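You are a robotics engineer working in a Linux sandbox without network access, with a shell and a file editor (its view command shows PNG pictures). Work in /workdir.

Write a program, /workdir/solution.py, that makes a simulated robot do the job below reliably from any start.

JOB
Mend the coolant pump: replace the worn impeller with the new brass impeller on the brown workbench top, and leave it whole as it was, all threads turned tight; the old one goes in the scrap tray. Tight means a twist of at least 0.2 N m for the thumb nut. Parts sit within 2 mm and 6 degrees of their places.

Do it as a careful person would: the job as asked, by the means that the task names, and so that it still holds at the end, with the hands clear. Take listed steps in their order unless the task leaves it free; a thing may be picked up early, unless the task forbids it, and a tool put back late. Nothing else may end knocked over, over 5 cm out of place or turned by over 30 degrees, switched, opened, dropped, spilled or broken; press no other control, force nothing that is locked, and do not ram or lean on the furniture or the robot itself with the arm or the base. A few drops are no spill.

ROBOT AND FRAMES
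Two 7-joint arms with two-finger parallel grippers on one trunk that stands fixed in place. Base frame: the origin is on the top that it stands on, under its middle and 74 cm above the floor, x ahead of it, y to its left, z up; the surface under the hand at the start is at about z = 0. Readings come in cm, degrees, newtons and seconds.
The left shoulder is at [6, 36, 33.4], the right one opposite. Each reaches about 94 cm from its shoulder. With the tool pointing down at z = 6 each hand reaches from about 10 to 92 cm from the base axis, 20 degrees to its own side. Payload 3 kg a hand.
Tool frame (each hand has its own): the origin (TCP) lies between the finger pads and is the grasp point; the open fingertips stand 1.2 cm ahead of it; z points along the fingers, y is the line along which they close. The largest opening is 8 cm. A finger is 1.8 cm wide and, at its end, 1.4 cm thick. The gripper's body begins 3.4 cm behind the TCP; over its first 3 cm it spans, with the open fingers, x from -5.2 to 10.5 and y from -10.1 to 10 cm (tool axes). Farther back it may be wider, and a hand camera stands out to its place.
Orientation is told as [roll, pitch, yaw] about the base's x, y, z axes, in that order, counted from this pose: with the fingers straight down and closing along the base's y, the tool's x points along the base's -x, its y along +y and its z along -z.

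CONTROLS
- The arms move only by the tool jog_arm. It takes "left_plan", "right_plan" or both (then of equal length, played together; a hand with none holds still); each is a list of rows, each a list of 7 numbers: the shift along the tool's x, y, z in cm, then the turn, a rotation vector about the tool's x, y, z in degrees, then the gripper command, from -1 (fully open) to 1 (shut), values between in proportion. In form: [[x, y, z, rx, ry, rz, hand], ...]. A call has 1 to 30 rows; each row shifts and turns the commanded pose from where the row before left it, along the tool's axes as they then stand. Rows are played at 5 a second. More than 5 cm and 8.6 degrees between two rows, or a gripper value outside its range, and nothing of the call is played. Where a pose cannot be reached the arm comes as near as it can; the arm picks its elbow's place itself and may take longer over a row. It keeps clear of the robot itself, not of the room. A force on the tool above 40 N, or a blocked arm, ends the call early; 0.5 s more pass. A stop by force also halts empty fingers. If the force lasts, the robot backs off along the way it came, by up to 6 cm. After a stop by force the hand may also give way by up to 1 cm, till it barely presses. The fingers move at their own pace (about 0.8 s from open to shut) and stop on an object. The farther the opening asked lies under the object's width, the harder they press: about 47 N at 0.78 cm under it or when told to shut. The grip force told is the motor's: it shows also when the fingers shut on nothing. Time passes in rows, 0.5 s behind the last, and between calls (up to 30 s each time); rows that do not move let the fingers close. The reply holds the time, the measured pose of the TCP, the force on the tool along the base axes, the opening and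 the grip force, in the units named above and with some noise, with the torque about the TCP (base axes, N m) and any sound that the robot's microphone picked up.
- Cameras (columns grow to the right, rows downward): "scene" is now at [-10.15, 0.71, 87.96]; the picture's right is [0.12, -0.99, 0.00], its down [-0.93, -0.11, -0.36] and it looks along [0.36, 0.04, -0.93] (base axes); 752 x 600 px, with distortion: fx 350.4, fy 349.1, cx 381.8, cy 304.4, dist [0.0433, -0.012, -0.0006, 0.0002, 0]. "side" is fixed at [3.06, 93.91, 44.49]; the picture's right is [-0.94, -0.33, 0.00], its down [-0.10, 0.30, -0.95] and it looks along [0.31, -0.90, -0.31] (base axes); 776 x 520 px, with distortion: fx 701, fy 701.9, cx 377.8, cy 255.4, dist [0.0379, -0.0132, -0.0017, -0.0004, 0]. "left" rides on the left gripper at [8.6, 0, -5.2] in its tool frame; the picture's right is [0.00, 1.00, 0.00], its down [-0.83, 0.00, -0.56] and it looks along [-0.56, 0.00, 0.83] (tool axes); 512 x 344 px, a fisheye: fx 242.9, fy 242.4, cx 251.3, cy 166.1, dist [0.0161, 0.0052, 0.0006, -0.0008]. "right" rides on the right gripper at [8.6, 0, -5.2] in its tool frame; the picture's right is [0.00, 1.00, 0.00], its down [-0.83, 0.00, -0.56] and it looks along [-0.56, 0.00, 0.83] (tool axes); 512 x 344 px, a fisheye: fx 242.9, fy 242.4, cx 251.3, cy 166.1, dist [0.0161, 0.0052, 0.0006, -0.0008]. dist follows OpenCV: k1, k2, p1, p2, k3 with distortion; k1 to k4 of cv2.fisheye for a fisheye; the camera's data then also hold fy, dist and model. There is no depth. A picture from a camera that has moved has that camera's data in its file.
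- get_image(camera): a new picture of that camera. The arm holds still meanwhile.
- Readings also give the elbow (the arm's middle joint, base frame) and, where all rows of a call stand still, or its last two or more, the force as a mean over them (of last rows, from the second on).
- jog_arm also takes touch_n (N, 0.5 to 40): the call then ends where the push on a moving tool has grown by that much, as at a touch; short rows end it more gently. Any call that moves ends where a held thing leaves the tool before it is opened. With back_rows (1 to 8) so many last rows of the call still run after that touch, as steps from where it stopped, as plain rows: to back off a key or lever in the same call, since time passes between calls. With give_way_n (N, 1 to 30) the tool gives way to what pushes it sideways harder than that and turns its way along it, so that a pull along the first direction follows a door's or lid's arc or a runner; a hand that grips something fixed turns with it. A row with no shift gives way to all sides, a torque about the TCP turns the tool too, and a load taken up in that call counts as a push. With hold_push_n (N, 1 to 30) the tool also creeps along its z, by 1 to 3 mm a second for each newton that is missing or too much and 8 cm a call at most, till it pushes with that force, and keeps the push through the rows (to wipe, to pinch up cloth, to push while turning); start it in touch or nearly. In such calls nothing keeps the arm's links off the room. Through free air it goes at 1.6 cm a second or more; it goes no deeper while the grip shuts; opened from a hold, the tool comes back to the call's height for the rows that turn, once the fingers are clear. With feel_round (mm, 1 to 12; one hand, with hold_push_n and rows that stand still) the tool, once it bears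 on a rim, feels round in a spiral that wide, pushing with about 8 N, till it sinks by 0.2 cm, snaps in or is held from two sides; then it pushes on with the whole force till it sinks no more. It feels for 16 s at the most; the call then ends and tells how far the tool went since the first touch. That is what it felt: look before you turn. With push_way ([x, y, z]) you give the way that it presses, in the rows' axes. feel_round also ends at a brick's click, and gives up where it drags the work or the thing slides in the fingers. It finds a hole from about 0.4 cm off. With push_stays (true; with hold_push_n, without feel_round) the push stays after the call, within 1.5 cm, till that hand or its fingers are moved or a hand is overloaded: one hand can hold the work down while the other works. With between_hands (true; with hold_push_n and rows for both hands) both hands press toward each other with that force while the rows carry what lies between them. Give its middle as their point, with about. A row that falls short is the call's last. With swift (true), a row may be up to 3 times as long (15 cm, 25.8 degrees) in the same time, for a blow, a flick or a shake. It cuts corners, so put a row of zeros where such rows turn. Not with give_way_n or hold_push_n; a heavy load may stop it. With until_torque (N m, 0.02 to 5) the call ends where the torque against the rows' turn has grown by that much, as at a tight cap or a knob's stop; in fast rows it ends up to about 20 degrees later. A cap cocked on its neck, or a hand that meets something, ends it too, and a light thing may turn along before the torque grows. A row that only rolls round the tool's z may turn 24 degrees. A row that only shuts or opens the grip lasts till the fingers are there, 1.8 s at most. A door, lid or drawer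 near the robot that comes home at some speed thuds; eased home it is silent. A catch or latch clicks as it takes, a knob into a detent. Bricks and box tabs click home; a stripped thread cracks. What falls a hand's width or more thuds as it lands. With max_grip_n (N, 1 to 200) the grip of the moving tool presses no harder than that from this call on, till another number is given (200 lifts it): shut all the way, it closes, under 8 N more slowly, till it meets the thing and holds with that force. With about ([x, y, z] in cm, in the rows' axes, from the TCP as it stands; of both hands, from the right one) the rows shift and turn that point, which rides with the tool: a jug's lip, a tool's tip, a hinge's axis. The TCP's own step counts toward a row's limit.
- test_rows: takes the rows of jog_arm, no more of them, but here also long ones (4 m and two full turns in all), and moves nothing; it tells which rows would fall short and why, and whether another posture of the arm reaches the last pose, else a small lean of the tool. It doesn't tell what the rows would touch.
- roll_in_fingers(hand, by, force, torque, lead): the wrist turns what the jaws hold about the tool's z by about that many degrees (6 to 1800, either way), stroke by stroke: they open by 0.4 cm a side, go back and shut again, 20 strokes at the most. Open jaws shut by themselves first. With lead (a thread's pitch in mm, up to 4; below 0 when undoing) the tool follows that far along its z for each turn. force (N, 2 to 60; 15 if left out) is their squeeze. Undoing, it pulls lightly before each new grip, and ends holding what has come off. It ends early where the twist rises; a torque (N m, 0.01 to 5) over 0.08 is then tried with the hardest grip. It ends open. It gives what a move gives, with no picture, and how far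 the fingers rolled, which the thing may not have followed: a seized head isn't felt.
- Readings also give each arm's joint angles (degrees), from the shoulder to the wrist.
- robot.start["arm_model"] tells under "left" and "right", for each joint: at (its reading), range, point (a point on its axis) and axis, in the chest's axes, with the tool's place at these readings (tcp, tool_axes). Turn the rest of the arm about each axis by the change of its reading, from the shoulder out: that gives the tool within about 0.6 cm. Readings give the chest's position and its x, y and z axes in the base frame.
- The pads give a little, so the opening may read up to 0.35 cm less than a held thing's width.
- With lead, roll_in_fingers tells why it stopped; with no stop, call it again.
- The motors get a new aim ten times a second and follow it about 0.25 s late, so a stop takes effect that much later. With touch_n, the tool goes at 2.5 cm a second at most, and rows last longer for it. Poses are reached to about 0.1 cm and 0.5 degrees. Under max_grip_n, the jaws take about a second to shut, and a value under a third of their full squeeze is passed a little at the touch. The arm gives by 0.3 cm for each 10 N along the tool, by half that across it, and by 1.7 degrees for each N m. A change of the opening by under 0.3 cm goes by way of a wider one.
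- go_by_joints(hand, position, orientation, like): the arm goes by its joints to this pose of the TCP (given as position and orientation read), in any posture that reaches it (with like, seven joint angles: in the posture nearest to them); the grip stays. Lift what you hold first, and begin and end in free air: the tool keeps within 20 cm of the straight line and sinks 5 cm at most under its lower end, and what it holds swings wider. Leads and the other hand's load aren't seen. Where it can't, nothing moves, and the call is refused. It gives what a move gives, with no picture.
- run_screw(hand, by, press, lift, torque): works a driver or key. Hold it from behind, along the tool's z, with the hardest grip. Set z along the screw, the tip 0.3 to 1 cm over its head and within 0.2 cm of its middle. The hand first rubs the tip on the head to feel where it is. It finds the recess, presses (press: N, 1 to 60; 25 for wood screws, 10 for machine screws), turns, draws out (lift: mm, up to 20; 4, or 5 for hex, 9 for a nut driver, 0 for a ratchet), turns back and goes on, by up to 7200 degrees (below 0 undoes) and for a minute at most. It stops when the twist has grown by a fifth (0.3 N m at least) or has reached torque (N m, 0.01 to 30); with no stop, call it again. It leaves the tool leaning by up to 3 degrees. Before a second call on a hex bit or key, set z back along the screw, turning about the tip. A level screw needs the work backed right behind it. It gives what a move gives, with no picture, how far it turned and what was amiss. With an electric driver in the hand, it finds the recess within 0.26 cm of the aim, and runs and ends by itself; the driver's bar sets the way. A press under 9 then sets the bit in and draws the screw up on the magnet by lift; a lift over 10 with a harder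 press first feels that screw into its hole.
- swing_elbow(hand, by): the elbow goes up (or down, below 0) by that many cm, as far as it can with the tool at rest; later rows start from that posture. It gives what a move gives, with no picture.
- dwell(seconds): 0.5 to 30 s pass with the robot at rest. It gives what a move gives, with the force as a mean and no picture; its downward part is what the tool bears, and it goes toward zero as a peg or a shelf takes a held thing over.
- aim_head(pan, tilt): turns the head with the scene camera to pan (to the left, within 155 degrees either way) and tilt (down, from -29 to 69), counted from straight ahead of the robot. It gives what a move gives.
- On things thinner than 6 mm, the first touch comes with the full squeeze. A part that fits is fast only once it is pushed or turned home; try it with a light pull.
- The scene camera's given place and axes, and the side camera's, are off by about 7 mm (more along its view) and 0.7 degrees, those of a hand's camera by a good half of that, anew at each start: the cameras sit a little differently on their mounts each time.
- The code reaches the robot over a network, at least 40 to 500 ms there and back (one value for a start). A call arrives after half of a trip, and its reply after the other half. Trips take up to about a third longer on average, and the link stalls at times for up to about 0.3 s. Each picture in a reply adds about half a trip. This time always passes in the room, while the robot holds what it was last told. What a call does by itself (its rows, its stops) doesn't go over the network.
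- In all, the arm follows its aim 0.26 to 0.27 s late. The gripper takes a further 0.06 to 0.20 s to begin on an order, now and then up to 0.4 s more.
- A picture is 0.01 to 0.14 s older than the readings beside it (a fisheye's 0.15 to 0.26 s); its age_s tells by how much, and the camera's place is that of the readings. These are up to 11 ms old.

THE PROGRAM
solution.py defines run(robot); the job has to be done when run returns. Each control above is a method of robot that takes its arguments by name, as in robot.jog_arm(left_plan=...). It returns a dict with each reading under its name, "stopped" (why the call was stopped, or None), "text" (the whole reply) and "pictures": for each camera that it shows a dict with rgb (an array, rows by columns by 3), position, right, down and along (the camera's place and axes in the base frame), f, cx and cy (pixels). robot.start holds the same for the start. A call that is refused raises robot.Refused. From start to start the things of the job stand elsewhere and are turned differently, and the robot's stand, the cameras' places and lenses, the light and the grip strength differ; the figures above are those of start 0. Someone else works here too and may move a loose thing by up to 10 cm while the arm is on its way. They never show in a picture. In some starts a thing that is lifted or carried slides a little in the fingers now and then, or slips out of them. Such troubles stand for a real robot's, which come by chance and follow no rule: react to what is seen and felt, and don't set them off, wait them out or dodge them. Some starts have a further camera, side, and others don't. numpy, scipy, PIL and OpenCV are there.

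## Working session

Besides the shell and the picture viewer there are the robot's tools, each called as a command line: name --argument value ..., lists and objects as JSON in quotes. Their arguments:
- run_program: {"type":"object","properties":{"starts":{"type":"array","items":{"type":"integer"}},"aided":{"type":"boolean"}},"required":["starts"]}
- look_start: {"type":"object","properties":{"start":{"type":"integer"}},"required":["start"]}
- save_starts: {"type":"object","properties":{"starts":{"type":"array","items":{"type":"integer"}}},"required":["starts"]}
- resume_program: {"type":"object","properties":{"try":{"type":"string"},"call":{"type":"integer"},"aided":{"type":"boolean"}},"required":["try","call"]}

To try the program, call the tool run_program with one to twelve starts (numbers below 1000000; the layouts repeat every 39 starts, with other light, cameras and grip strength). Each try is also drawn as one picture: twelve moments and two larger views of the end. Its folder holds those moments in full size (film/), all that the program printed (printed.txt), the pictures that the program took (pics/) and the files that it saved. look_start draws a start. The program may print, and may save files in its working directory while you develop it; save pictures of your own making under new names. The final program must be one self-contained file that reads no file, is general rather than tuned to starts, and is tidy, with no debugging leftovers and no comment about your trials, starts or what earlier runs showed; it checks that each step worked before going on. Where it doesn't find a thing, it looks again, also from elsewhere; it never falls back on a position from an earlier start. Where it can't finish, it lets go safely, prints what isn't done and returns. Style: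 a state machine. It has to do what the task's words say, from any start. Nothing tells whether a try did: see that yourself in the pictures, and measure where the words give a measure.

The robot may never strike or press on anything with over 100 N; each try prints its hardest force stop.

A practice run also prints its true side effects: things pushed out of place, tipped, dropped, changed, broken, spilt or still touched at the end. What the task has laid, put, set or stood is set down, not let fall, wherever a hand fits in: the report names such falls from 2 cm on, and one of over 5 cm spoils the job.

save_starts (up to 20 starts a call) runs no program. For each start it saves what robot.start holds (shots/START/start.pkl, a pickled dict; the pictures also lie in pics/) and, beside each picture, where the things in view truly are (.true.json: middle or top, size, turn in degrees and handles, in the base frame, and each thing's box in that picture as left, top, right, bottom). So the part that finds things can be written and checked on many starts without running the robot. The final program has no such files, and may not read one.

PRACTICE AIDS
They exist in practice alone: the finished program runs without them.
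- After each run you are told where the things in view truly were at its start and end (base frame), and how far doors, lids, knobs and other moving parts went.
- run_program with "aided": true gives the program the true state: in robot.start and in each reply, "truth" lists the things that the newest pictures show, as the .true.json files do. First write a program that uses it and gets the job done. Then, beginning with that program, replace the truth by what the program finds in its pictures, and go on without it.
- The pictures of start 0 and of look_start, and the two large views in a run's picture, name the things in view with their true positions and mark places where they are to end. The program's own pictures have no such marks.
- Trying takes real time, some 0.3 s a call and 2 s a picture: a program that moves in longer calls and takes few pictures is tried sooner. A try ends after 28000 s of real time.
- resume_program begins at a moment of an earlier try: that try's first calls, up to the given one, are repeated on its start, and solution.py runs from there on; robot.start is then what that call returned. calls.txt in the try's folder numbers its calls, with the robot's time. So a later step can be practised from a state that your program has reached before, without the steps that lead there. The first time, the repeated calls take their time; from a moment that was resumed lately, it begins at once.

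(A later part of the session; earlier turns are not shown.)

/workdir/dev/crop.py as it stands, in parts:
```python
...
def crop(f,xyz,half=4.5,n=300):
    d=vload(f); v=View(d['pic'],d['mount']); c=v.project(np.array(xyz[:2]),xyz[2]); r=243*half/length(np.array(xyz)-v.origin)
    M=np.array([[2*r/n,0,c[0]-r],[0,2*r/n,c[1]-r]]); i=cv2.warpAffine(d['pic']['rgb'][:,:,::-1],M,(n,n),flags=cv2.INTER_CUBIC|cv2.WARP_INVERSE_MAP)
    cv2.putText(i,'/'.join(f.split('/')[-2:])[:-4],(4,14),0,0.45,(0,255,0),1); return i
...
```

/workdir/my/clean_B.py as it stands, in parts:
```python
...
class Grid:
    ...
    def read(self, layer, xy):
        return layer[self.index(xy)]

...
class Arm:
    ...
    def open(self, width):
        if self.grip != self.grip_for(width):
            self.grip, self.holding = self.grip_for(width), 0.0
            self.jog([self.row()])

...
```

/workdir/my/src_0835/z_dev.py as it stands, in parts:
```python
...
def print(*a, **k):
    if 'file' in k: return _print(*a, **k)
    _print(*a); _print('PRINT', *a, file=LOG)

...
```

```bash
cd /workdir && cat src/b_bench.py && cat src/z_dev.py && ls dev
```

```text
from a_vision import *
#---


# Room on the bench

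HAND = ((0, -6.8, 3.4), (0, -3.4, 3.4), (0, 3.4, 3.4), (0, 6.8, 3.4), (3.3, 0, 2), (-4, 0, 4), (-7.5, 0, 3.6))
BASES = ((6, -36, 11), (6, 36, 11))
POST = ((3.5, HIGH), (5.8, 2.0))    # radius and height of the robot's post and of its foot
SHADE = 11.5                        # up to this far from its middle, the post hides the bench from the head
STEEP = 2.7     # how steeply unknown things are taken to rise from their edges
HOUSING = ((-2.7, 0, 3.8), (0, 0, 4.0), (2.7, 0, 3.8))
TOWER = ((0, 0, 2.9), (-STUD, 0, 1.4), (-3.5, 0, 1.4), (3.5, 0, 1.4), (STUD, 0, 1.4))


def body(kind):
    """Discs (ahead, aside, radius) that cover a part."""
    return [(0, 0, kind.radius)] + [(ahead, 0, 1) for ahead in (-STUD, -3.7, 3.7, STUD) if kind is COVER]


def fingers(kind):
    return [(0, side * (kind.opening / 2 + 0.7), 1.2) for side in (-1, 1)]


@cache
def hand_points(opening):
    """Points on the front of the fingers, the hand's body, its camera and the wrist, in the tool's axes."""
    def spread(ends, z):
        return np.linspace(*ends, int(np.ptp(ends) / (0.7 if z > -5 else 3)) + 2)

    inner = opening / 2
    faces = (((-0.9, 0.9), (inner, inner + 1.4), 1.2), ((-1, 1), (inner, inner + 2.4), -1),
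             ((-2.4, 2.4), (0, 10.2), -3.4), ((-3.2, 3.2), (0, 10.2), -4.4), ((-5.2, -3.2), (0, 2), -4.55),
             ((7, 9.6), (0, 2), -4.9), ((-6, 6), (0, 6), -11), ((-8, 8), (0, 8), -20))
    return np.array([(x, side * y, z) for xs, ys, z in faces
                     for x, y, side in product(spread(xs, z), spread(ys, z), (-1, 1))])


class Bench:
    """A map of the bench top. What is not known to be bare or low counts as tall."""

    def __init__(self, view, pump, pump_yaw, tray, loose):
        self.grid = grid = Grid((30, 0), 65, 0.5)
        small = np.any([grid.within(xy, 7 if kind is COVER else kind.radius + 1.8) for kind, xy in loose], 0)
        low = in_box(grid.xy - pump, pump_yaw, (PLATE[0] + 1.5, PLATE[1]), 2.5) | in_box(grid.xy - tray[0], tray[1], TRAY, 3)
        bases = grid.paint(BASES, (0, 0), 0)
        self.blocked = (view.share(grid, 'bench', 0, 1, 0) < 0.55) & ~small | in_box(grid.xy - pump, pump_yaw, PLATE)
        self.unknown = self.blocked & ~low
        self.fixed = grid.paint(TOWER, pump, pump_yaw) | bases
        self.tall = self.unknown | self.fixed
        self.foreign = self.tall & ~grid.within((0, 0), SHADE)
        self.heights = np.minimum(STEEP * grid.distances(~(self.unknown & self.foreign | bases)), LOOKOUT - 2)

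    def arrange(self, wishes, xy, yaws, lying):
        """Give each wish (kind, table of allowed places and yaws) a spot, as roomy as can be; None if there is none.

        Lying are the (kind, xy, yaw) of the parts that are on the bench already.
        """
        xy = xy[:, None]
        hand_room = np.minimum(self.grid.gap(self.tall, HAND, xy, yaws), self.grid.gap(self.unknown, [(0, 0, 4)], xy, yaws))
        inward = -length(xy - xy.mean(0))
        for margin in (2.0, 1.5, 1.1, 0.8, 0.5, 0.2):
            for liking in (inward, -xy[..., 0], xy[..., 0], xy[..., 1], -xy[..., 1]):
                spots = self.pack(wishes, xy, yaws, list(lying), margin, np.where(hand_room >= margin, liking, -np.inf))
                if spots:
                    return spots
        return None

    def pack(self, wishes, xy, yaws, lying, margin, liking):
        spots = []
        solid, swept = self.blocked.copy(), self.blocked.copy()
        for kind, allowed in wishes:
            while lying:
                other, *spot = lying.pop()
                solid |= self.grid.paint(body(other), *spot)
                swept |= self.grid.paint(body(other) + fingers(other), *spot)
            places, turns = np.nonzero(allowed & (liking > -np.inf))
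            options = xy[places, 0], yaws[turns]
            room = np.minimum(self.grid.gap(swept, body(kind), *options), self.grid.gap(solid, fingers(kind), *options))
            roomy = room >= margin
            if not roomy.any():
                return None
            best = np.argmax(np.where(roomy, liking[places, turns] - 0.01 * abs(yaws[turns] - yaws.mean()), -np.inf))
            spots.append((options[0][best], options[1][best]))
            lying.append((kind, *spots[-1]))
        return spots


class Relief:
    """How high things stand round a place: the bench's unknown things, and some (mask, top), all widened by a margin."""

    def __init__(self, grid, bench, shapes, margin):
        self.grid, self.heights = grid, bench.grid.read(bench.heights, grid.xy)
        for mask, top in shapes:
            self.heights = np.maximum(self.heights, np.float32(top) * (grid.distances(mask) <= margin))

    def clearance(self, points, places):
        """How far some points stay above everything, when they are carried to each of the places."""
        return (points[:, 2] - self.grid.read(self.heights, np.asarray(places)[..., None, :] + points[:, :2])).min(-1)
from d_job import *
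#---


# ---- development hook
import pickle, os, time, copy
RESUME = None
T0 = time.time()
np.set_printoptions(precision=2, suppress=True, linewidth=200)
LOG = open('log.txt', 'w', buffering=1)
def log(*a): print(*a, file=LOG)
_print = print
def print(*a, **k):
    if 'file' in k: return _print(*a, **k)
    _print(*a); _print('PRINT', *a, file=LOG)

class Spy:
    def __init__(s, robot): s.__dict__.update(r=robot, n=0, truth=[], t=0, start=robot.start, Refused=robot.Refused, pics=0)
    def __getattr__(s, name):
        def call(**kw):
            if time.time() - T0 > 2700 or s.n > 2500: raise SystemExit('watchdog')
            fake = False
            if MODE == 'fuzz' and name == 'jog_arm' and JOB.bench and not kw.keys() & {'touch_n', 'until_torque', 'feel_round'} and JOB.arm.pose[2] < 12.5:
                key = 'left_plan' if 'left_plan' in kw else 'right_plan'
                p = 0.16 if 'max_grip_n' in kw and len(kw[key]) == 1 else 0.1 if 'hold_push_n' in kw else 0.03
                if RNG.random() < p:
                    fake = True; kw[key] = kw[key][:int(RNG.integers(1, min(len(kw[key]), 3 if len(kw[key]) > 4 and abs(kw[key][1][2]) > 1 else 30) + 1))]
            out = getattr(s.r, name)(**kw); s.n += 1
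            if fake: out = dict(out, stopped='made-up stop')
            s.t = out.get('t', s.t)
            if out.get('truth') and name == 'get_image': s.truth = out['truth']
            side = 'left' if 'left_plan' in kw else 'right' if 'right_plan' in kw else kw.get('hand')
            if name == 'get_image':
                p = dict(out['pictures'][kw['camera']]); p['rgb'] = cv2.imencode('.png', p['rgb'])[1]
                pickle.dump(dict(pic=p, truth=out.get('truth'), mount=JOB.arm.mount if kw['camera'] != 'scene' else np.zeros(6), state=STATE, part=JOB.part and JOB.part.kind.name), open(f'v{s.n:04d}.pkl', 'wb'))
                log(f'  {s.n} image {kw["camera"]}')
            elif name == 'aim_head': pass
            elif name == 'test_rows': log(f'  {s.n} test {len(kw[side+"_plan"])}', str(out.get(f'{side} hand would fall short'))[:150])
            elif side:
                g = lambda k: out.get(f'{side}_{k}')
                extra = [l for l in out['text'].split('\n') if l and not l.startswith(('left_', 'right_', 'left joints', 'right joints', 'chest', 'head', 't:', 'stopped'))]
                log(f'  {s.n} t{s.t} {name[:4]}{len(kw.get(side+"_plan", []))}', ' '.join(f'{k[:5]}={v}' for k, v in kw.items() if k in ('touch_n', 'until_torque', 'hold_push_n', 'max_grip_n', 'feel_round')),
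                    g('position'), g('orientation'), 'F', g('mean force') or g('ft_force'), 'Tz', g('wrist_torque')[2], 'gap', g('finger_gap'), g('finger_force'), 'el', [round(v) for v in g('elbow')], 'J', [round(v) for v in g('joint angles')[:3]], 'STOP ' + out['stopped'][:40] if out['stopped'] else '', ' '.join(extra)[:260])
            return out
        return call

NAMES = {'thumb nut': 'thumb nut', 'cover': 'suction cover', 'chamber': 'stage chamber', 'impeller': 'brass impeller', 'worn impeller': 'worn impeller'}
def true_of(kind, xy):
    L = [t for t in SPY.truth or [] if t['name'] == NAMES[kind.name] and 'centre' in t]
    return min(L, key=lambda t: length(np.array(t['centre'][:2]) - xy)) if L else None

_look_for = Job.look_for
def look_for(s, part, near, z, *a, **k):
    ok = _look_for(s, part, near, z, *a, **k); t = true_of(part.kind, part.xy if ok else near)
    if t: log('SEEN', SPY.n, part.kind.name, z, ok, 'err', part.xy - t['centre'][:2] if ok else None, 'yaw', round(wrap(part.yaw - t['yaw'] - (s.stack[0].seat[3] - s.pump_yaw if part.kind is IMPELLER else 0), part.kind.period), 1), 'true', t['centre'], t['tilt'])
    else: log('SEEN', SPY.n, part.kind.name, z, ok, part.xy)
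    return ok
Job.look_for = look_for
_adjust = adjust
def adjust(sightings, xy, yaw):
    out = _adjust(sightings, xy, yaw); t = true_of(COVER, xy)
    log('ADJUST', len(sightings), out[0], round(out[1], 2), out[2][:3], np.degrees(out[2][3:]), round(out[3], 2), t and t['centre']); return out

def run(robot):
    global JOB, SPY, STATE
    SPY = Spy(robot); state = State.SURVEY
    if RESUME and robot.start['t'] > 0:
        ds = [pickle.load(open(f'/workdir/runs/{r}.pkl', 'rb')) for r in RESUME.split(',')]
        def away(d):
            job = U(io.BytesIO(zlib.decompress(d['job']))).load()
            return length(np.array(job.arm.reply['left_position']) - robot.start['left_position']) + abs(job.arm.reply['t'] - robot.start['t']) / 100
        d = min(ds, key=away); JOB = thaw(d); state = State[d['state']]; SPY.n = d['n']
    else: JOB = Job(SPY)
    while state is not State.DONE:
        STATE = state.name
        if time.time() - T0 > 2700: raise SystemExit('watchdog')
        if state is State.CHOOSE or state is State.MAP: pickle.dump(freeze(JOB, state), open(f's{SPY.n:04d}.pkl', 'wb'))
        if state is not State.CHOOSE: log('==', state.name, JOB.part and JOB.part.kind.name, 'call', SPY.n, 't', SPY.t, 'cpu', round(time.process_time()))
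        state = JOB.step(state)

import io
class P(pickle.Pickler):
    def persistent_id(s, o):
        if o is SPY: return 'spy'
        if isinstance(o, Kind): return ('kind', o.name)
        if isinstance(o, Enum): return ('enum', type(o).__name__, o.name)
        if isinstance(o, type) and o.__name__ in ('Job', 'Arm', 'Part', 'Bench', 'Grid', 'View'): return ('class', o.__name__)
    def reducer_override(s, o):
        if type(o).__name__ in ('Job', 'Arm', 'Part', 'Bench', 'Grid', 'View'):
            d = dict(o.__dict__)
            if 'reply' in d: d['reply'] = {k: v for k, v in d['reply'].items() if k != 'pictures'}
            import copyreg; return copyreg._reconstructor, (type(o), object, None), d
        return NotImplemented
class U(pickle.Unpickler):
    def persistent_load(s, i):
        if i == 'spy': return SPY
        if i[0] == 'kind': return {k.name: k for k in (NUT, COVER, CHAMBER, IMPELLER, WORN)}[i[1]]
        if i[0] == 'enum': return globals()[i[1]][i[2]]
        return globals()[i[1]]
import zlib
def freeze(job, state):
    b = io.BytesIO(); P(b).dump(job); return dict(job=zlib.compress(b.getvalue(), 1), state=state.name, n=SPY.n)
def thaw(d):
    job = U(io.BytesIO(zlib.decompress(d['job']))).load()
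    for k, v in Job(SPY).__dict__.items(): job.__dict__.setdefault(k, v)
    for a in (job.arm, job.other):
        for k, v in Arm(SPY, a.side).__dict__.items(): a.__dict__.setdefault(k, v)
        a.reply = SPY.start
    return job


MODE = None
RNG = np.random.default_rng(int(abs(time.time() * 1000) + os.getpid()) % 2 ** 32)
deg = lambda a: round(float(np.degrees(np.arccos(np.clip(a[2], -1, 1)))))

_sighting = Job.sighting
def sighting(s, views, near):
    sc, lie = _sighting(s, views, near); t = true_of(s.part.kind, lie[0, :2])
    log('SIGHT', SPY.n, round(sc, 2), lie[0], deg(lie[1]), 'lug', round(bearing(lie[2])), 'true', t and (t['centre'], t['tilt'], t['yaw'], 'err', round(length(lie[0] - t['centre']), 2)))
    return sc, lie
Job.sighting = sighting
_take = Job.take
def take(s, lie):
    _take(s, lie)
    if STATE in ('RETRIEVE', 'HAND_OVER'): log('TAKE', s.arm.side, s.arm.pose, s.part.hold[0], s.part.hold[1], s.arm.reading('finger_gap'))
Job.take = take

if MODE and MODE.startswith('drop'):
    DROPPED = set()
    _park, _fit = Job.park, Job.fit
    def let_fall(s, goal):
        arm, part = s.arm, s.part
        way = next(arm.routes(goal)); rows = arm.rows(arm.pose, way, 4); k = int(RNG.uniform(0.1, 0.75) * len(rows))
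        if MODE == 'dropflip':
            arm.move(*way[:-1], way[-1] + [0, 0, 8, 0, 0, 0]); arm.travel(upright(arm.pose[:2], 21, arm.azimuth(arm.pose[:2])))
            turn = [[0, 0, 0, 0, -RNG.uniform(60, 105) / 16, 0, 1.0]] * 16
            if arm.first_short(turn) == 16:
                arm.jog(turn); arm.holding = False; arm.grip = -1.0; arm.jog([arm.row()] * 4); arm.jog([[0, 0, 0, 0, -r[4], 0, -1] for r in turn])
            else: arm.holding = False; arm.grip = -1.0; arm.jog([arm.row()] * 4)
        else:
            rows = rows[:k] + [r[:6] + [arm.grip_for(part.kind.width + 1.5)] for r in rows[k:k + 6]]
            arm.holding = False; arm.jog(rows)
        arm.grip = 1.0; arm.jog([arm.row()])
        log('DROP', part.kind.name, k, len(rows), arm.pose[:2] - s.pump)
        s.troubles[:] = []
        raise Lost('injected')
    def park(s):
        part = s.part
        if id(part) not in DROPPED:
            DROPPED.add(id(part))
            if RNG.random() < 0.7:
                if part.spot is None: s.plan_spots()
                goal = part.resting(part.spot[0], 0.0, part.spot[1])
                if any(s.arm.routes(goal)): let_fall(s, goal)
        return _park(s)
    Job.park = park
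    _scrap = Job.scrap
    def scrap(s):
        if id(s.part) not in DROPPED:
            DROPPED.add(id(s.part))
            goal = next((g for g in s.tray_poses()[:6] if any(s.arm.routes(g))), None)
            if goal is not None: let_fall(s, goal)
        return _scrap(s)
    Job.scrap = scrap
    _choose = Job.choose
    def choose(s):
        state = _choose(s)
        if MODE != 'dropall' and state is State.PICK and s.part is s.new: log('END OF DROPS'); return State.DONE
        return state
    Job.choose = choose
__pycache__
build.py
crop.py
e1.py
e2.py
e3.py
e4.py
e50.py
e51.py
e52.py
e53.py
e54.py
e55.py
ed.py
est.py
est2.py
ik.py
kin.py
layouts.py
lib.py
mont.py
ov.py
p1.py
p2.py
rain.py
t1.py
t10.py
t10b.py
t11.py
t12.py
t13.py
t14.py
t15.py
t2.py
t20.py
t21.py
t22.py
t23.py
t24.py
t25.py
t26.py
t27.py
t28.py
t29.py
t3.py
t30.py
t31.py
t32.py
t4.py
t40.py
t41.py
t42.py
t43.py
t44.py
t5.py
t6.py
t7.py
t8.py
t9.py
thaw.py
unused.py
vm.py
```

```bash
cd /workdir && wc -l runs/042_start206/calls.txt && cut -c1-150 runs/042_start206/calls.txt | sed -n 1,10p && grep -n -c get_image runs/042_start206/calls.txt && ls runs/042_start206/pics | grep png | head -80 && ls runs/042_start206/film
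```

```text
1122 runs/042_start206/calls.txt
1 1.6 s jog_arm
2 3.5 s jog_arm
3 5.1 s aim_head
4 5.3 s get_image
5 8.1 s go_by_joints
6 10.9 s go_by_joints
7 12.8 s go_by_joints
8 16.7 s jog_arm
9 16.8 s test_rows
10 19.1 s jog_arm
244
000_left.png
000_right.png
000_scene.png
000_side.png
005_scene.png
015_left.png
020_left.png
024_left.png
029_left.png
035_scene.png
041_left.png
046_left.png
095_left.png
1002_left.png
1006_left.png
1010_left.png
1014_left.png
1018_left.png
1022_left.png
1026_left.png
1031_left.png
1035_left.png
1040_left.png
1044_left.png
1048_left.png
1052_left.png
1056_left.png
1060_left.png
1065_scene.png
1070_left.png
1074_left.png
1078_left.png
1082_left.png
1088_left.png
1092_left.png
1096_left.png
1100_left.png
1104_left.png
1108_left.png
1112_left.png
1117_left.png
1122_left.png
1126_left.png
1132_left.png
1138_left.png
1144_left.png
1148_left.png
1152_left.png
1156_left.png
1160_left.png
1164_left.png
1168_left.png
1172_left.png
1177_left.png
1181_left.png
1185_left.png
138_left.png
154_left.png
158_left.png
162_left.png
167_left.png
171_left.png
175_left.png
181_scene.png
186_left.png
190_left.png
195_left.png
200_left.png
204_left.png
208_left.png
214_left.png
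220_left.png
224_left.png
229_left.png
233_left.png
237_left.png
242_left.png
246_left.png
250_left.png
254_left.png
00_0s.png
01_44s.png
02_131s.png
03_215s.png
04_343s.png
05_534s.png
06_788s.png
07_972s.png
08_1176s.png
09_1436s.png
10_1923s.png
11_2156s.png
```

```bash
cd /workdir && cat src/c_arm.py; sed -n 120,165p runs/042_start206/calls.txt | tr '\n' ';'
```

```text
from b_bench import *
#---


# Moving

def tool_axes(pose):
    """The tool's axes for a pose (x, y, z, yaw, lean, roll)."""
    return Rotation.from_euler('xyz', pose[:2:-1], degrees=True).as_matrix() @ np.diag([-1.0, 1.0, -1.0])


def upright(xy, z, yaw, lean=0.0):
    return np.r_[xy, z, yaw, lean, 0.0]


def into_tool(pose, lie):
    """A lie (a part's middle, its axis and the line through its lugs) in the tool's axes."""
    return (lie - np.outer([1, 0, 0], pose[:3])) @ tool_axes(pose)


def out_of_tool(pose, hold):
    return hold @ tool_axes(pose).T + np.outer([1, 0, 0], pose[:3])


class Arm:
    """One arm. Its moves swing about its base, and are counted from the pose that it reads."""

    def __init__(self, robot, side):
        self.robot, self.side = robot, side
        self.sign = 1 if side == 'right' else -1
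        self.base = np.array([6.0, -36.0 * self.sign])
        self.reply = robot.start
        self.mount = np.zeros(6)
        self.squint = np.zeros(2)       # how far ahead and aside of its true place the camera sees a part under the hand
        self.hub = self.pose[:2]        # a place where the hand has room to turn
        self.grip = -1.0
        self.holding = 0.0              # the width of what it holds
        self.home = upright(self.pose[:2], HIGH, self.pose[3])
        self.ready = self.base + 36 * heading(20 * self.sign)
        self.rest = self.ready          # where it waits while the other arm works

    def reading(self, name):
        return self.reply[f'{self.side}_{name}']

    @property
    def pose(self):
        position = np.array(self.reading('position'))
        roll, lean, yaw = self.reading('orientation')
        wound = self.azimuth(position[:2]) - self.sign * self.reading('joint angles')[6]
        return np.r_[position, wound + wrap(yaw - wound), lean, roll]

    @property
    def level_axes(self):
        return heading(self.pose[3] + np.array([0, 90]))

    def azimuth(self, xy):
        return bearing(xy - self.base)

    def spans(self, xy, farthest=EASY_REACH):
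        return (length(xy - self.base) > REACH[0]) & (length(xy - self.base) < farthest)

    def winds_to(self, xy, yaw):
        """Whether the wrist has that yaw at that place."""
        return abs(self.sign * (self.azimuth(xy) - yaw) + 45) <= 150

    def suits(self, xy, yaw, lean):
        return self.winds_to(xy, yaw) & self.spans(xy + 0.36 * lean * heading(yaw), REACH[1])

    def strain(self, xy, yaw, lean):
        """How awkward a pose is: it is easier to lean the wrist towards the base than away from it."""
        outward = lean * heading(yaw - self.azimuth(xy))[..., 0]
        wound = abs(yaw - self.easy_yaw(xy))
        return 0.004 * abs(lean) + 0.012 * np.maximum(outward, 0) + 0.001 * wound + 0.01 * np.maximum(wound - 120, 0)

    def easy_yaw(self, xy):
        return self.azimuth(xy) + 30 * self.sign

    def look(self):
        self.jog([self.row()])      # the picture is older than the readings, so the hand comes to rest first
        return View(self.robot.get_image(camera=self.side)['pictures'][self.side], self.mount)

    def row(self, rise=0.0, turn=0.0):
        return [0.0, 0.0, -float(rise), 0.0, 0.0, -float(turn), self.grip]

    def rows(self, start, goals, pace):
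        """Rows from start through the goals, with at most pace cm to a row; fast legs are eased."""
        poses = [start]
        for goal in goals:
            begin, end = (np.r_[length(pose[:2] - self.base), self.azimuth(pose[:2]), pose[2:]]
                          for pose in (poses[-1], goal))
            change = end - begin
            way = length([change[0], np.radians(change[1]) * max(begin[0], end[0]), change[2]])
            if goal is not goals[-1] and way < 0.4 and length(change[3:]) < 1:
                continue
            count = max(1, int(np.ceil(max(way / pace, length(change[3:]) / max(2 * pace, 6)))))
            steps = np.ones(count)
            if 1 < pace < 5 and count > 1:
                steps = np.r_[0.5, steps, 0.5, 0.2]
            for radius, azimuth, *rest in begin + np.outer(np.cumsum(steps) / steps.sum(), change):
                poses.append(np.r_[self.base + radius * heading(azimuth), rest])
        rows = []
        for before, after in zip(poses, poses[1:]):
            back = tool_axes(before).T
            turn = Rotation.from_matrix(back @ tool_axes(after)).as_rotvec(degrees=True)
            rows.append(np.r_[back @ (after[:3] - before[:3]), turn, self.grip].tolist())
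        return rows

    def note(self, reply, may_stop=False):
        """Take in the reply to a move; True if the move was stopped, where it may be."""
        self.reply, reason = reply, reply['stopped'] or ''
        gap = self.reading('finger_gap')
        if self.holding and gap < SHAFT_WIDTH + 0.1:
            self.open(SHAFT_WIDTH + 1)      # the fingers may have shut on the shaft or a stud
            raise Lost('the part has left the fingers')
        if self.holding and ('left the tool' in reason or gap < self.holding - 1.0):
            self.holding = gap
            raise Slid('the part has slid in the fingers')
        if reason and not may_stop:
            raise Trouble(reason)
        return bool(reason)

    def jog(self, rows, **options):
        """Play rows. True if what they were to feel for ended them."""
        may_stop = bool(options.keys() & {'touch_n', 'until_torque', 'feel_round'})
        return any(self.note(self.robot.jog_arm(**{f'{self.side}_plan': rows[first:first + 30]}, **options), may_stop)
                   for first in range(0, len(rows), 30))

    def move(self, *goals):
        """Go through the goals; where that falls short, come back out."""
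        start = self.pose
        self.jog(self.rows(start, goals, 4))
        miss = self.pose - goals[-1]
        if length(miss[:3]) > 1.0 or length(miss[3:]) > 4:
            self.jog(self.rows(self.pose, [goals[0] if len(goals) > 1 else start], 4))
            raise Short(f'the {self.side} hand does not get to {goals[-1][:4].round()}')

    def first_short(self, rows):
        """The number of rows that can be played before one falls short."""
        short = self.robot.test_rows(**{f'{self.side}_plan': rows}).get(f'{self.side} hand would fall short')
        return int(re.search(r'\d+', short).group()) - 1 if short else len(rows)

    def routes(self, goal):
        """The ways over the things on the bench to above a goal: straight, or turning and rising at the hub."""
        level = np.clip(max(self.pose[2], goal[2]), CARRY, LOOKOUT)
        out, up, across, over = (np.r_[pose[:2], max(pose[2], z), pose[3:]] for pose, z in
                                 ((self.pose, CARRY), (self.pose, level), (goal, level), (goal, CARRY)))
        turned = upright(self.hub, max(up[2], across[2]), across[3])
        ways = [[up], [up, upright(self.hub, turned[2], up[3]), turned]]
        if out[2] < up[2] - 1:
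            ways.append([out, upright(self.hub, out[2], out[3]), turned])
        for way in ways:
            rows = self.rows(self.pose, way + [across, over, goal], 20)[:30]
            if self.first_short(rows) == len(rows):
                yield way + [across, over]

    def reach_first(self, goals):
        """Go to above the first of some goals that is in reach, and return it; None if there is none."""
        self.unwind()
        for goal in goals:
            for way in self.routes(goal):
                with suppress(Short):
                    self.move(*way)
                    return goal
        return None

    def travel(self, *goals):
        goal = self.reach_first(goals)
        if goal is None:
            raise Trouble(f'the {self.side} hand does not reach {goals[0][:4].round()}')
        return goal

    def obstacle(self, xy):
        """The way from a place to the robot's post or the other arm, whichever is nearer."""
        return min((-xy, self.base * [1, -1] - xy), key=length)

    def safe_yaw(self, xy):
        """A yaw that keeps the hand's camera away from the rest of the robot."""
        easy, obstacle = self.easy_yaw(xy), self.obstacle(xy)
        return easy if length(obstacle) > 24 else easy + np.clip(wrap(bearing(obstacle) - easy), -120, 120)

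    def look_from(self, xy, z, yaw):
        """A view from over a place, or from as near to it as the hand gets."""
        xy = self.base + np.clip(length(xy - self.base), *REACH) * heading(self.azimuth(xy))
        away = -heading(bearing(self.obstacle(xy)))
        self.travel(*(upright(xy + back * away, z, turn) for turn in (yaw, self.safe_yaw(xy)) for back in range(0, 16, 3)))
        return self.look()

    def yaw_range(self, z):
        """The yaws through which the hand can turn at a height under its present place."""
        *xy, height, yaw, _, _ = self.pose
        ends = []
        for step in (-12, 12):
            turns = [self.row(turn=step) for k in range(1, 30) if self.winds_to(np.array(xy), yaw + k * step)]
            free = self.first_short([self.row(rise=z - height)] + turns) - 1
            ends.append(yaw + step * (free if free == len(turns) else free - 0.5))
        if ends[1] - ends[0] < 40:
            raise Trouble('the hand has no room to turn')
        return ends

    def settle(self, goal):
        """Correct the pose by small steps until it reads right."""
        for _ in range(3):
            miss = goal - self.pose
            if length(miss[:2]) < 0.08 and abs(miss[2]) < 0.15 and length(miss[3:]) < 0.7:
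                break
            self.jog(self.rows(self.pose, [self.pose + 0.7 * miss], 1))

    def lower(self, goal, pace):
        """Go down to a goal; True if something is touched on the way."""
        return self.jog(self.rows(self.pose, [goal], pace), touch_n=4)

    def approach(self, goal, clearance):
        """From above a goal, come to rest exactly that far over it."""
        over = goal + [0, 0, clearance, 0, 0, 0]
        if self.pose[2] > over[2] + 0.3 and self.lower(over, 0.5):
            raise Trouble('something is in the way')
        self.settle(over)

    def rise(self, by, **options):
        self.jog(self.rows(self.pose, [self.pose + [0, 0, by, 0, 0, 0]], 0.6), **options)

    def lift(self, height):
        """Draw a part up and out; where the robot's own body stops the arm, go on from farther ahead."""
        self.rise(height - self.pose[2], give_way_n=4)
        if CARRY / 3 < self.pose[2] < height - 1 and self.pose[0] < 12:
            self.jog(self.rows(self.pose, [np.r_[12, self.pose[1:]]], 1))
            self.rise(height - self.pose[2])

    def press(self, count, turn=0.0):
        """Push down lightly for some rows, giving way to the sides, and turn if the part lets it."""
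        limit = {'until_torque': 0.08} if turn else {}
        self.jog([self.row(turn=turn / count)] * count, hold_push_n=7, give_way_n=1.5, **limit)

    def feel_in(self):
        """Feel round with a held part that bears on a rim, until it sinks."""
        self.jog([self.row()] * 5, hold_push_n=8, feel_round=5)

    def is_fast(self):
        """Pull lightly; True if what is held does not come along."""
        self.jog([self.row(rise=0.35)] + [self.row()] * 3)
        fast = self.reading('mean force')[2] < -3.5
        if fast:
            self.jog([self.row(rise=-0.35)])
        return fast

    def turns(self, degrees, step=23.0, rise=0.0):
        """Rows that turn the hand about its axis."""
        count = max(1, int(np.ceil(abs(degrees) / step)))
        return [self.row(rise / count, degrees / count)] * count

    @staticmethod
    def grip_for(width):
        return float(np.clip(1 - width / 4, -1, 1))

    def open(self, width):
        if self.grip != self.grip_for(width):
            self.grip, self.holding = self.grip_for(width), 0.0
            self.jog([self.row()])

    def let_go(self):
        if self.grip == 1.0:
            self.open(self.reading('finger_gap') + 1.4)

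    def close(self, width, force=FIRM, before=(), tolerance=0.3):
        """After some rows, shut the fingers on something that wide; where that fails, open them again."""
        self.grip, self.holding = 1.0, 0.0
        try:
            self.jog([*before, self.row()], max_grip_n=force)
            gap = self.reading('finger_gap')
            if abs(gap - width) > tolerance:
                raise (Lost if gap < width - 0.6 else Trouble)(f'the fingers shut to {gap} cm instead of {width:.2f} cm')
        except Trouble:
            self.open(max(self.reading('finger_gap'), width) + 1.4)
            raise
        self.holding = gap

    def withdraw(self):
        """Go up over the hub, unless the hand is high already."""
        if self.pose[2] < HIGH - 1:
            self.travel(upright(self.hub, HIGH, self.easy_yaw(self.hub)))

    def swing_to(self, xy):
        """Go to a far place, high over everything."""
        self.withdraw()
        self.move(upright(xy, HIGH, self.easy_yaw(xy)))

    def swing_round(self, xy):
        self.withdraw()
        self.reset_at(xy)

    def unwind(self):
        """Give the arm its usual posture again if the elbow has swung far out or the upper arm has twisted round."""
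        aside = (self.reading('elbow')[:2] - self.base) @ heading(self.azimuth(self.pose[:2]) + 90)
        if self.pose[2] < HIGH - 1 and (abs(aside) > 22 or abs(self.reading('joint angles')[2]) > 95):
            self.jog(self.rows(self.pose, [np.r_[self.pose[:2], HIGH, self.pose[3:]]], 3))
            self.reset_at(self.hub)

    def reset_at(self, xy):
        """From high up, go to above a place by the joints, in the arm's usual posture."""
        start, end = self.azimuth(self.pose[:2]), self.azimuth(xy)
        for azimuth in np.linspace(start, end, int(abs(end - start) / 60) + 2)[1:].tolist():
            position = at_height(self.base + length(xy - self.base) * heading(azimuth), HIGH + 3)
            self.go_by_joints(position, [0, 0, azimuth], [self.sign * azimuth, 0, 0, 105, 0, 75, 0])

    def hold_out(self, position):
        """Point the fingers level at the other arm, whose fingers then lie crosswise to them."""
        yaw, wrist = (0, 3) if self.side == 'right' else (180, 93)
        self.go_by_joints(position, [90, 45, yaw], [22, -14, 3, 144, 107, 71, wrist])

    def go_by_joints(self, position, orientation, like):
        position = list(map(float, position))
        self.note(self.robot.go_by_joints(hand=self.side, position=position, orientation=orientation, like=like))
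120 268.3 s jog_arm;121 268.4 s test_rows;122 274.9 s jog_arm;123 275.8 s jog_arm;124 276.0 s get_image;125 276.2 s test_rows;126 279.6 s jog_arm;127 280.5 s jog_arm;128 280.7 s get_image;129 281.0 s test_rows;130 284.7 s jog_arm;131 285.5 s jog_arm;132 285.7 s get_image;133 298.8 s test_rows;134 303.7 s jog_arm;135 304.6 s jog_arm;136 304.7 s get_image;137 304.9 s test_rows;138 308.4 s jog_arm;139 309.2 s jog_arm;140 309.4 s get_image;141 309.6 s test_rows;142 313.3 s jog_arm;143 314.2 s jog_arm;144 314.3 s get_image;145 316.6 s test_rows;146 321.0 s jog_arm;147 324.3 s jog_arm;148 325.4 s aim_head;149 325.6 s get_image;150 328.9 s jog_arm;151 329.1 s test_rows;152 332.3 s jog_arm;153 333.2 s jog_arm;154 333.3 s get_image;155 333.5 s test_rows;156 337.0 s jog_arm;157 337.9 s jog_arm;158 338.0 s get_image;159 338.2 s test_rows;160 341.9 s jog_arm;161 342.7 s jog_arm;162 342.9 s get_image;163 355.5 s test_rows;164 360.8 s jog_arm;165 361.6 s jog_arm;
```

```bash
cd /workdir && python -c "
from PIL import Image, ImageDraw
d='runs/042_start206/pics/'
names=['154_left','158_left','162_left','167_left','171_left','175_left','186_left','190_left','195_left']
W=Image.new('RGB',(512*3,344*3))
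for i,n in enumerate(names):
    im=Image.open(d+n+'.png').convert('RGB'); ImageDraw.Draw(im).text((5,5),n,fill=(255,0,0)); W.paste(im,(512*(i%3),344*(i//3)))
W.save('my/m206.png')
"
```

```text
(no output)
```

View /workdir/my/m206.png

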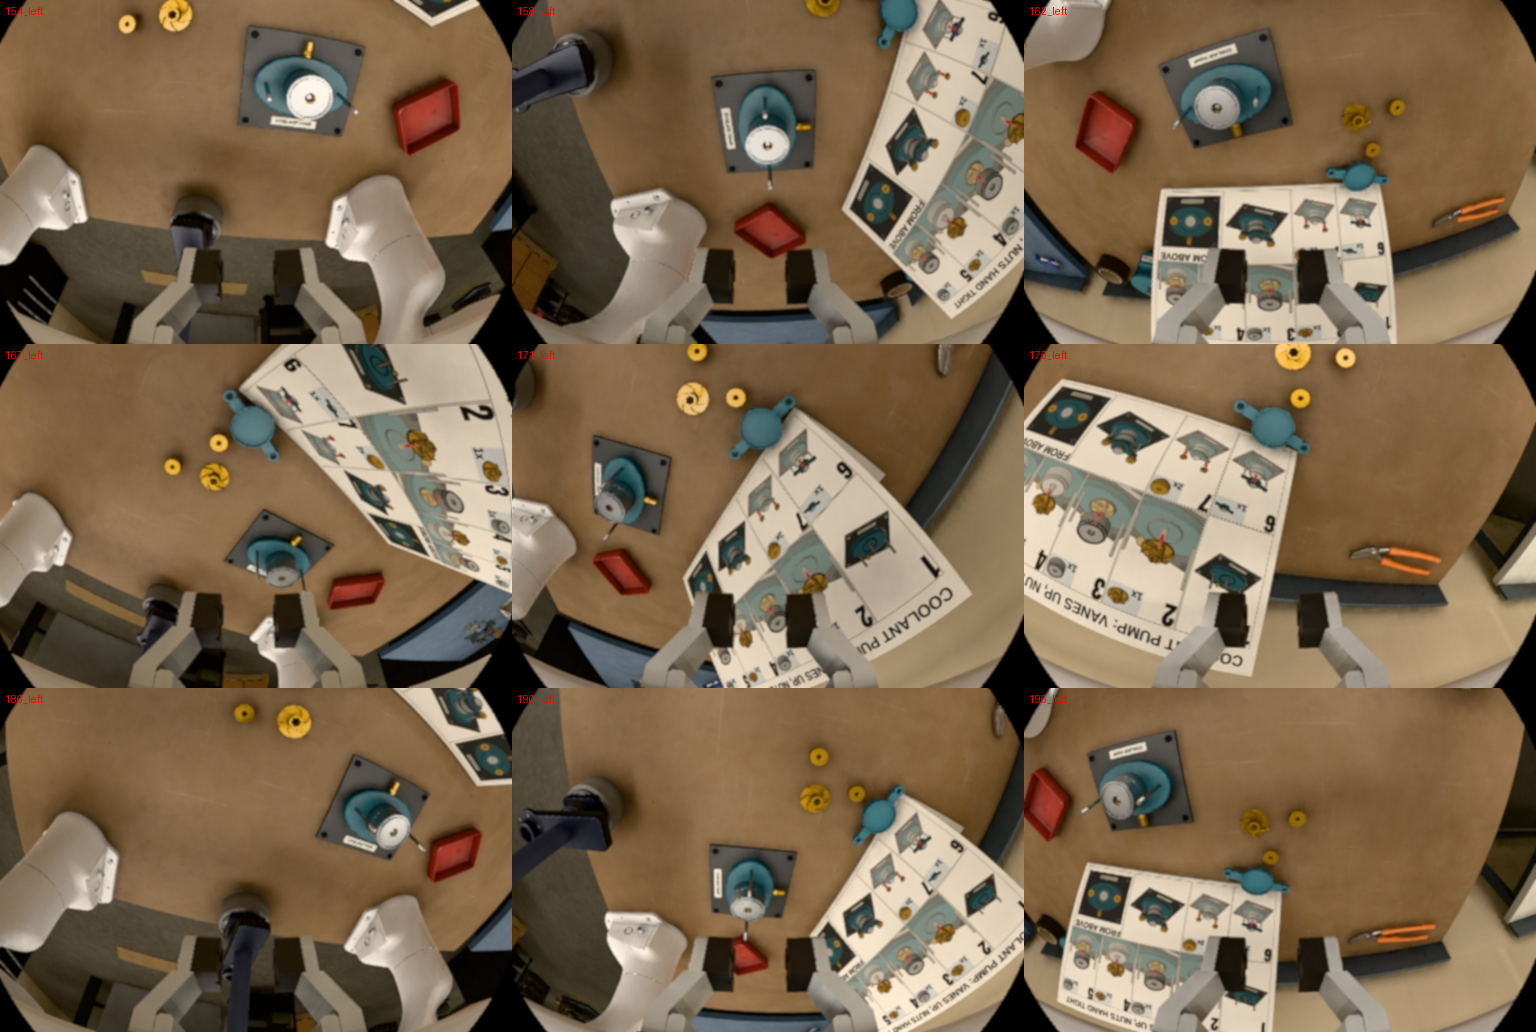

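View /workdir/runs/042_start206/pics/181_scene.png

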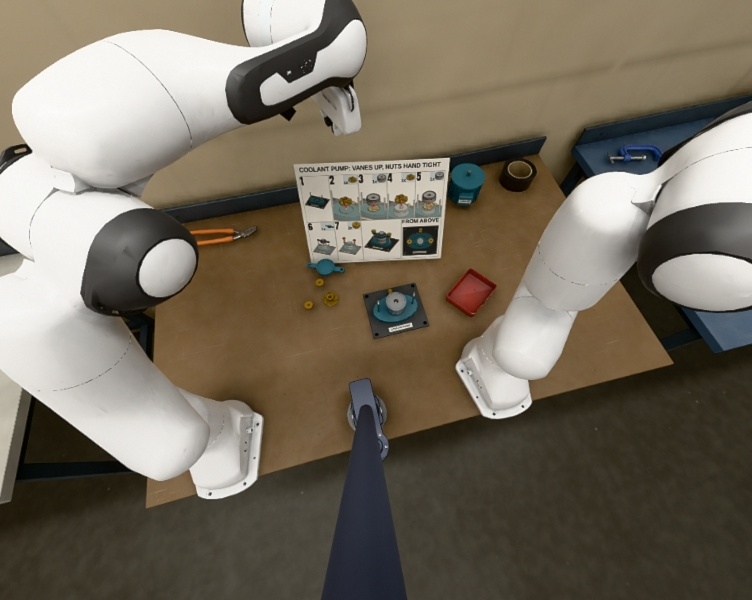

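```bash
cd /workdir && sed -n 1,110p src/a_vision.py; cat dev/build.py dev/thaw.py
```

```text
"""Mend the coolant pump: take it apart, change the worn impeller for the new one, and put it together again.

Lengths are in cm and angles in degrees. A yaw is the direction in which the hand's side without the camera points.
"""
import re
from collections import Counter
from contextlib import suppress
from dataclasses import dataclass, replace
from enum import Enum, auto
from functools import cache
from itertools import product

import cv2
import numpy as np
from scipy.ndimage import gaussian_filter1d
from scipy.optimize import least_squares
from scipy.spatial.transform import Rotation

STUD = 5.2                  # from the shaft to either stud
PORT = 5.7                  # from the shaft to the brass port at the pump's side
STUD_TOP = 9.1
SHAFT_TOP = 6.1
SHAFT_WIDTH = 1.1
HOUSING_TOP = 2.2
NUT_SEAT = 7.9              # foot of a tight nut
THREAD_TOP = 8.5            # foot of a nut that rests on the start of its thread
PITCH = 0.1
LOOSE = (THREAD_TOP - NUT_SEAT) / PITCH     # turns from there to tight
PLATE = (8.5, 7.5)          # half sizes of the pump's plate, along and across the line of the studs
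PLATE_TOP = 0.55
TRAY = (6.5, 5.0)           # half sizes of the scrap tray
TRAY_FLOOR = 0.4
TRAY_RIM = 3.0
CARRY = 13.5                # height of the TCP at which a held part passes over the pump
LOOKOUT = 30.0              # height of the TCP for a wide look
HIGH = 42.0                 # height of the TCP at which the whole arm passes over everything
REACH = (31.0, 77.0)        # from an arm's base, with the fingers pointing down
ROAM = 38.0                 # from the pump: farther out, the hand may meet a wall
EASY_REACH = 68.0           # up to here the elbow stays high
LEANS = np.arange(-30, 51, 10)      # with which the hand's body stays off the bench; above 0 its camera goes up
MEETING = (42.0, 0.0, 45.0)         # where one hand gives a part to the other
FAINT, SURE = 0.35, 0.55            # how well a lost part has to fit the views: at least, and to end the search
NUT_PLAY = 3.6              # opening at which the fingers turn freely round a nut
FIRM = 60                   # N, more than the gripper has
SNUG = 0.15                 # N m at which a part has come to the end of its play
TIGHTEN = 0.32              # N m to which a nut is turned
PROOF = 0.27                # N m that it then has to stand without turning on


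@dataclass(frozen=True)
class Kind:
    """What a kind of part looks like and how it is held. Heights count from its foot."""
    name: str
    tubes: tuple            # (inner radius, outer radius, bottom, top) of what it is made of, the widest first
    rings: tuple            # (radius, height) of the round edges that are plainest from above
    face: tuple             # colour, inner radius, outer radius and height of its coloured face
    grip: float             # height of the TCP while it is held
    width: float            # between the pads
    period: float           # turn after which it is gripped alike

    @property
    def radius(self):
        return self.tubes[0][1]

    @property
    def height(self):
        return max(tube[3] for tube in self.tubes)

    @property
    def perch(self):
        return self.grip - self.height / 2

    @property
    def opening(self):
        return self.width + 1.4

    def depth(self, rise):
        """How far it reaches below its middle when its axis rises by that share (1: upright, -1: upside down)."""
        return np.max([(self.height / 2 - z) * rise + outer * np.sqrt(abs(1 - rise ** 2))
                       for _, outer, *ends in self.tubes for z in ends], 0)


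NUT = Kind('thumb nut', ((0.3, 1.33, 0.7, 1.6), (0.3, 0.65, 0, 0.7)),
           ((1.32, 1.6),), ('brass', 0.5, 1.3, 1.5), 1.75, 2.62, 30)
COVER = Kind('cover', ((0, 2.85, 0, 1.3), (0, 1.7, 1.3, 2.6)),
             ((1.7, 2.3), (2.85, 1.3)), ('teal', 2.0, 2.8, 1.3), 1.7, 5.65, 180)
CHAMBER = Kind('chamber', ((2.65, 2.87, 0, 2.2), (0.62, 2.62, 2.1, 2.5)),
               ((0.62, 2.5), (2.87, 2.5)), ('shiny', 0.9, 2.4, 2.5), 1.75, 5.73, 30)
IMPELLER = Kind('impeller', ((0.55, 2.35, 0, 0.2), (0.55, 0.93, 0.2, 1.7)),
                ((0.55, 1.7), (2.35, 0.15)), ('brass', 0.0, 2.2, 0.5), 2.2, 1.86, 60)
WORN = replace(IMPELLER, name='worn impeller', rings=((0.55, 1.7), (0.93, 1.7)), face=('rusty', 0.0, 2.2, 0.5), period=30)
STACK = ((IMPELLER, 2.25), (CHAMBER, 2.2), (IMPELLER, 4.45), (CHAMBER, 4.4), (COVER, 6.6))    # kinds and their feet


class Trouble(Exception):
    """A step did not work."""


class Lost(Trouble):
    """The part is not between the fingers, or no longer."""


class Slid(Trouble):
    """The held part has slid down in the fingers, which have caught it again."""


class Short(Trouble):
    """The arm has fallen short of a pose."""


import sys,glob
args=sys.argv[1:]; dev=bool(args) and args[0]=='dev'
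out=''
for f in sorted(glob.glob('/workdir/src/*.py')):
    if 'z_dev' in f and not dev: continue
    out+=open(f).read().split('#---\n',1)[-1]
for a in args[1:]:
    if '/' in a: out=out.replace('RESUME = None',f'RESUME = "{a}"')
    else: out=out.replace('MODE = None',f'MODE = "{a}"')
compile(out,'solution.py','exec'); open('/workdir/solution.py','w').write(out); print(len(out.split('\n')),'lines')
import sys,pickle,io,zlib; sys.path.insert(0,'/workdir/src')
import d_job; from d_job import *
class U(pickle.Unpickler):
    def persistent_load(s, i):
        if i == 'spy': return None
        if i[0] == 'kind': return {k.name: k for k in (NUT, COVER, CHAMBER, IMPELLER, WORN)}[i[1]]
        if i[0] == 'enum': return getattr(d_job,i[1])[i[2]]
        return getattr(d_job,i[1])
def thaw(f): return U(io.BytesIO(zlib.decompress(pickle.load(open(f,'rb'))['job']))).load()
```

```bash
cd /workdir && python - <<'E'
import json,glob
from PIL import Image
im=Image.open('runs/042_start206/pics/000_side.png') ; print(im.size)
import subprocess
print(open('runs/042_start206/calls.txt').read().split('\n')[85:120])
for f in sorted(glob.glob('runs/042_start206/film/*')): print(f, Image.open(f).size)
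E
```

```text
(776, 520)
['86 180.6 s jog_arm', '87 185.4 s jog_arm', '88 188.7 s jog_arm', '89 193.6 s jog_arm', '90 197.0 s jog_arm', '91 202.0 s jog_arm', '92 205.4 s jog_arm', '93 210.8 s jog_arm', '94 214.8 s jog_arm', '95 220.5 s jog_arm', '96 223.7 s jog_arm', '97 228.8 s jog_arm', '98 232.1 s jog_arm', '99 233.5 s jog_arm', '100 234.9 s jog_arm', '101 236.0 s jog_arm', '102 236.2 s test_rows', '103 239.6 s jog_arm', '104 244.7 s jog_arm', '105 246.7 s jog_arm', '106 247.8 s jog_arm', '107 247.9 s test_rows', '108 250.0 s jog_arm', '109 250.8 s jog_arm', '110 251.0 s get_image', '111 251.2 s test_rows', '112 254.7 s jog_arm', '113 256.1 s jog_arm', '114 257.9 s jog_arm', '115 260.4 s jog_arm', '116 262.2 s jog_arm', '117 264.0 s jog_arm', '118 264.2 s test_rows', '119 267.0 s jog_arm', '120 268.3 s jog_arm']
runs/042_start206/film/00_0s.png (640, 400)
runs/042_start206/film/01_44s.png (640, 400)
runs/042_start206/film/02_131s.png (640, 400)
runs/042_start206/film/03_215s.png (640, 400)
runs/042_start206/film/04_343s.png (640, 400)
runs/042_start206/film/05_534s.png (640, 400)
runs/042_start206/film/06_788s.png (640, 400)
runs/042_start206/film/07_972s.png (640, 400)
runs/042_start206/film/08_1176s.png (640, 400)
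runs/042_start206/film/09_1436s.png (640, 400)
runs/042_start206/film/10_1923s.png (640, 400)
runs/042_start206/film/11_2156s.png (640, 400)
```

```bash
cd /workdir && python - <<'E'
from PIL import Image
d='runs/042_start206/pics/'
import os
fs=sorted([f for f in os.listdir(d) if f.endswith('left.png')], key=lambda f:int(f.split('_')[0]))[:30]
print(fs)
W=Image.new('RGB',(1536,688))
for i,n in enumerate(['020_left','024_left','029_left','015_left']):
    im=Image.open(d+n+'.png').convert('RGB').crop((160,60,352,232)).resize((384,344),Image.LANCZOS); W.paste(im,(384*i,0))
im=Image.open('start0/pics/000_side.png').convert('RGB'); W.paste(im.resize((513,344)),(0,344))
for i,n in enumerate(fs[10:12]):
    W.paste(Image.open(d+n).convert('RGB'),(512*(i+1),344))
W.save('my/m206b.png')
E
```

```text
['000_left.png', '015_left.png', '020_left.png', '024_left.png', '029_left.png', '041_left.png', '046_left.png', '095_left.png', '138_left.png', '154_left.png', '158_left.png', '162_left.png', '167_left.png', '171_left.png', '175_left.png', '186_left.png', '190_left.png', '195_left.png', '200_left.png', '204_left.png', '208_left.png', '214_left.png', '220_left.png', '224_left.png', '229_left.png', '233_left.png', '237_left.png', '242_left.png', '246_left.png', '250_left.png']
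```

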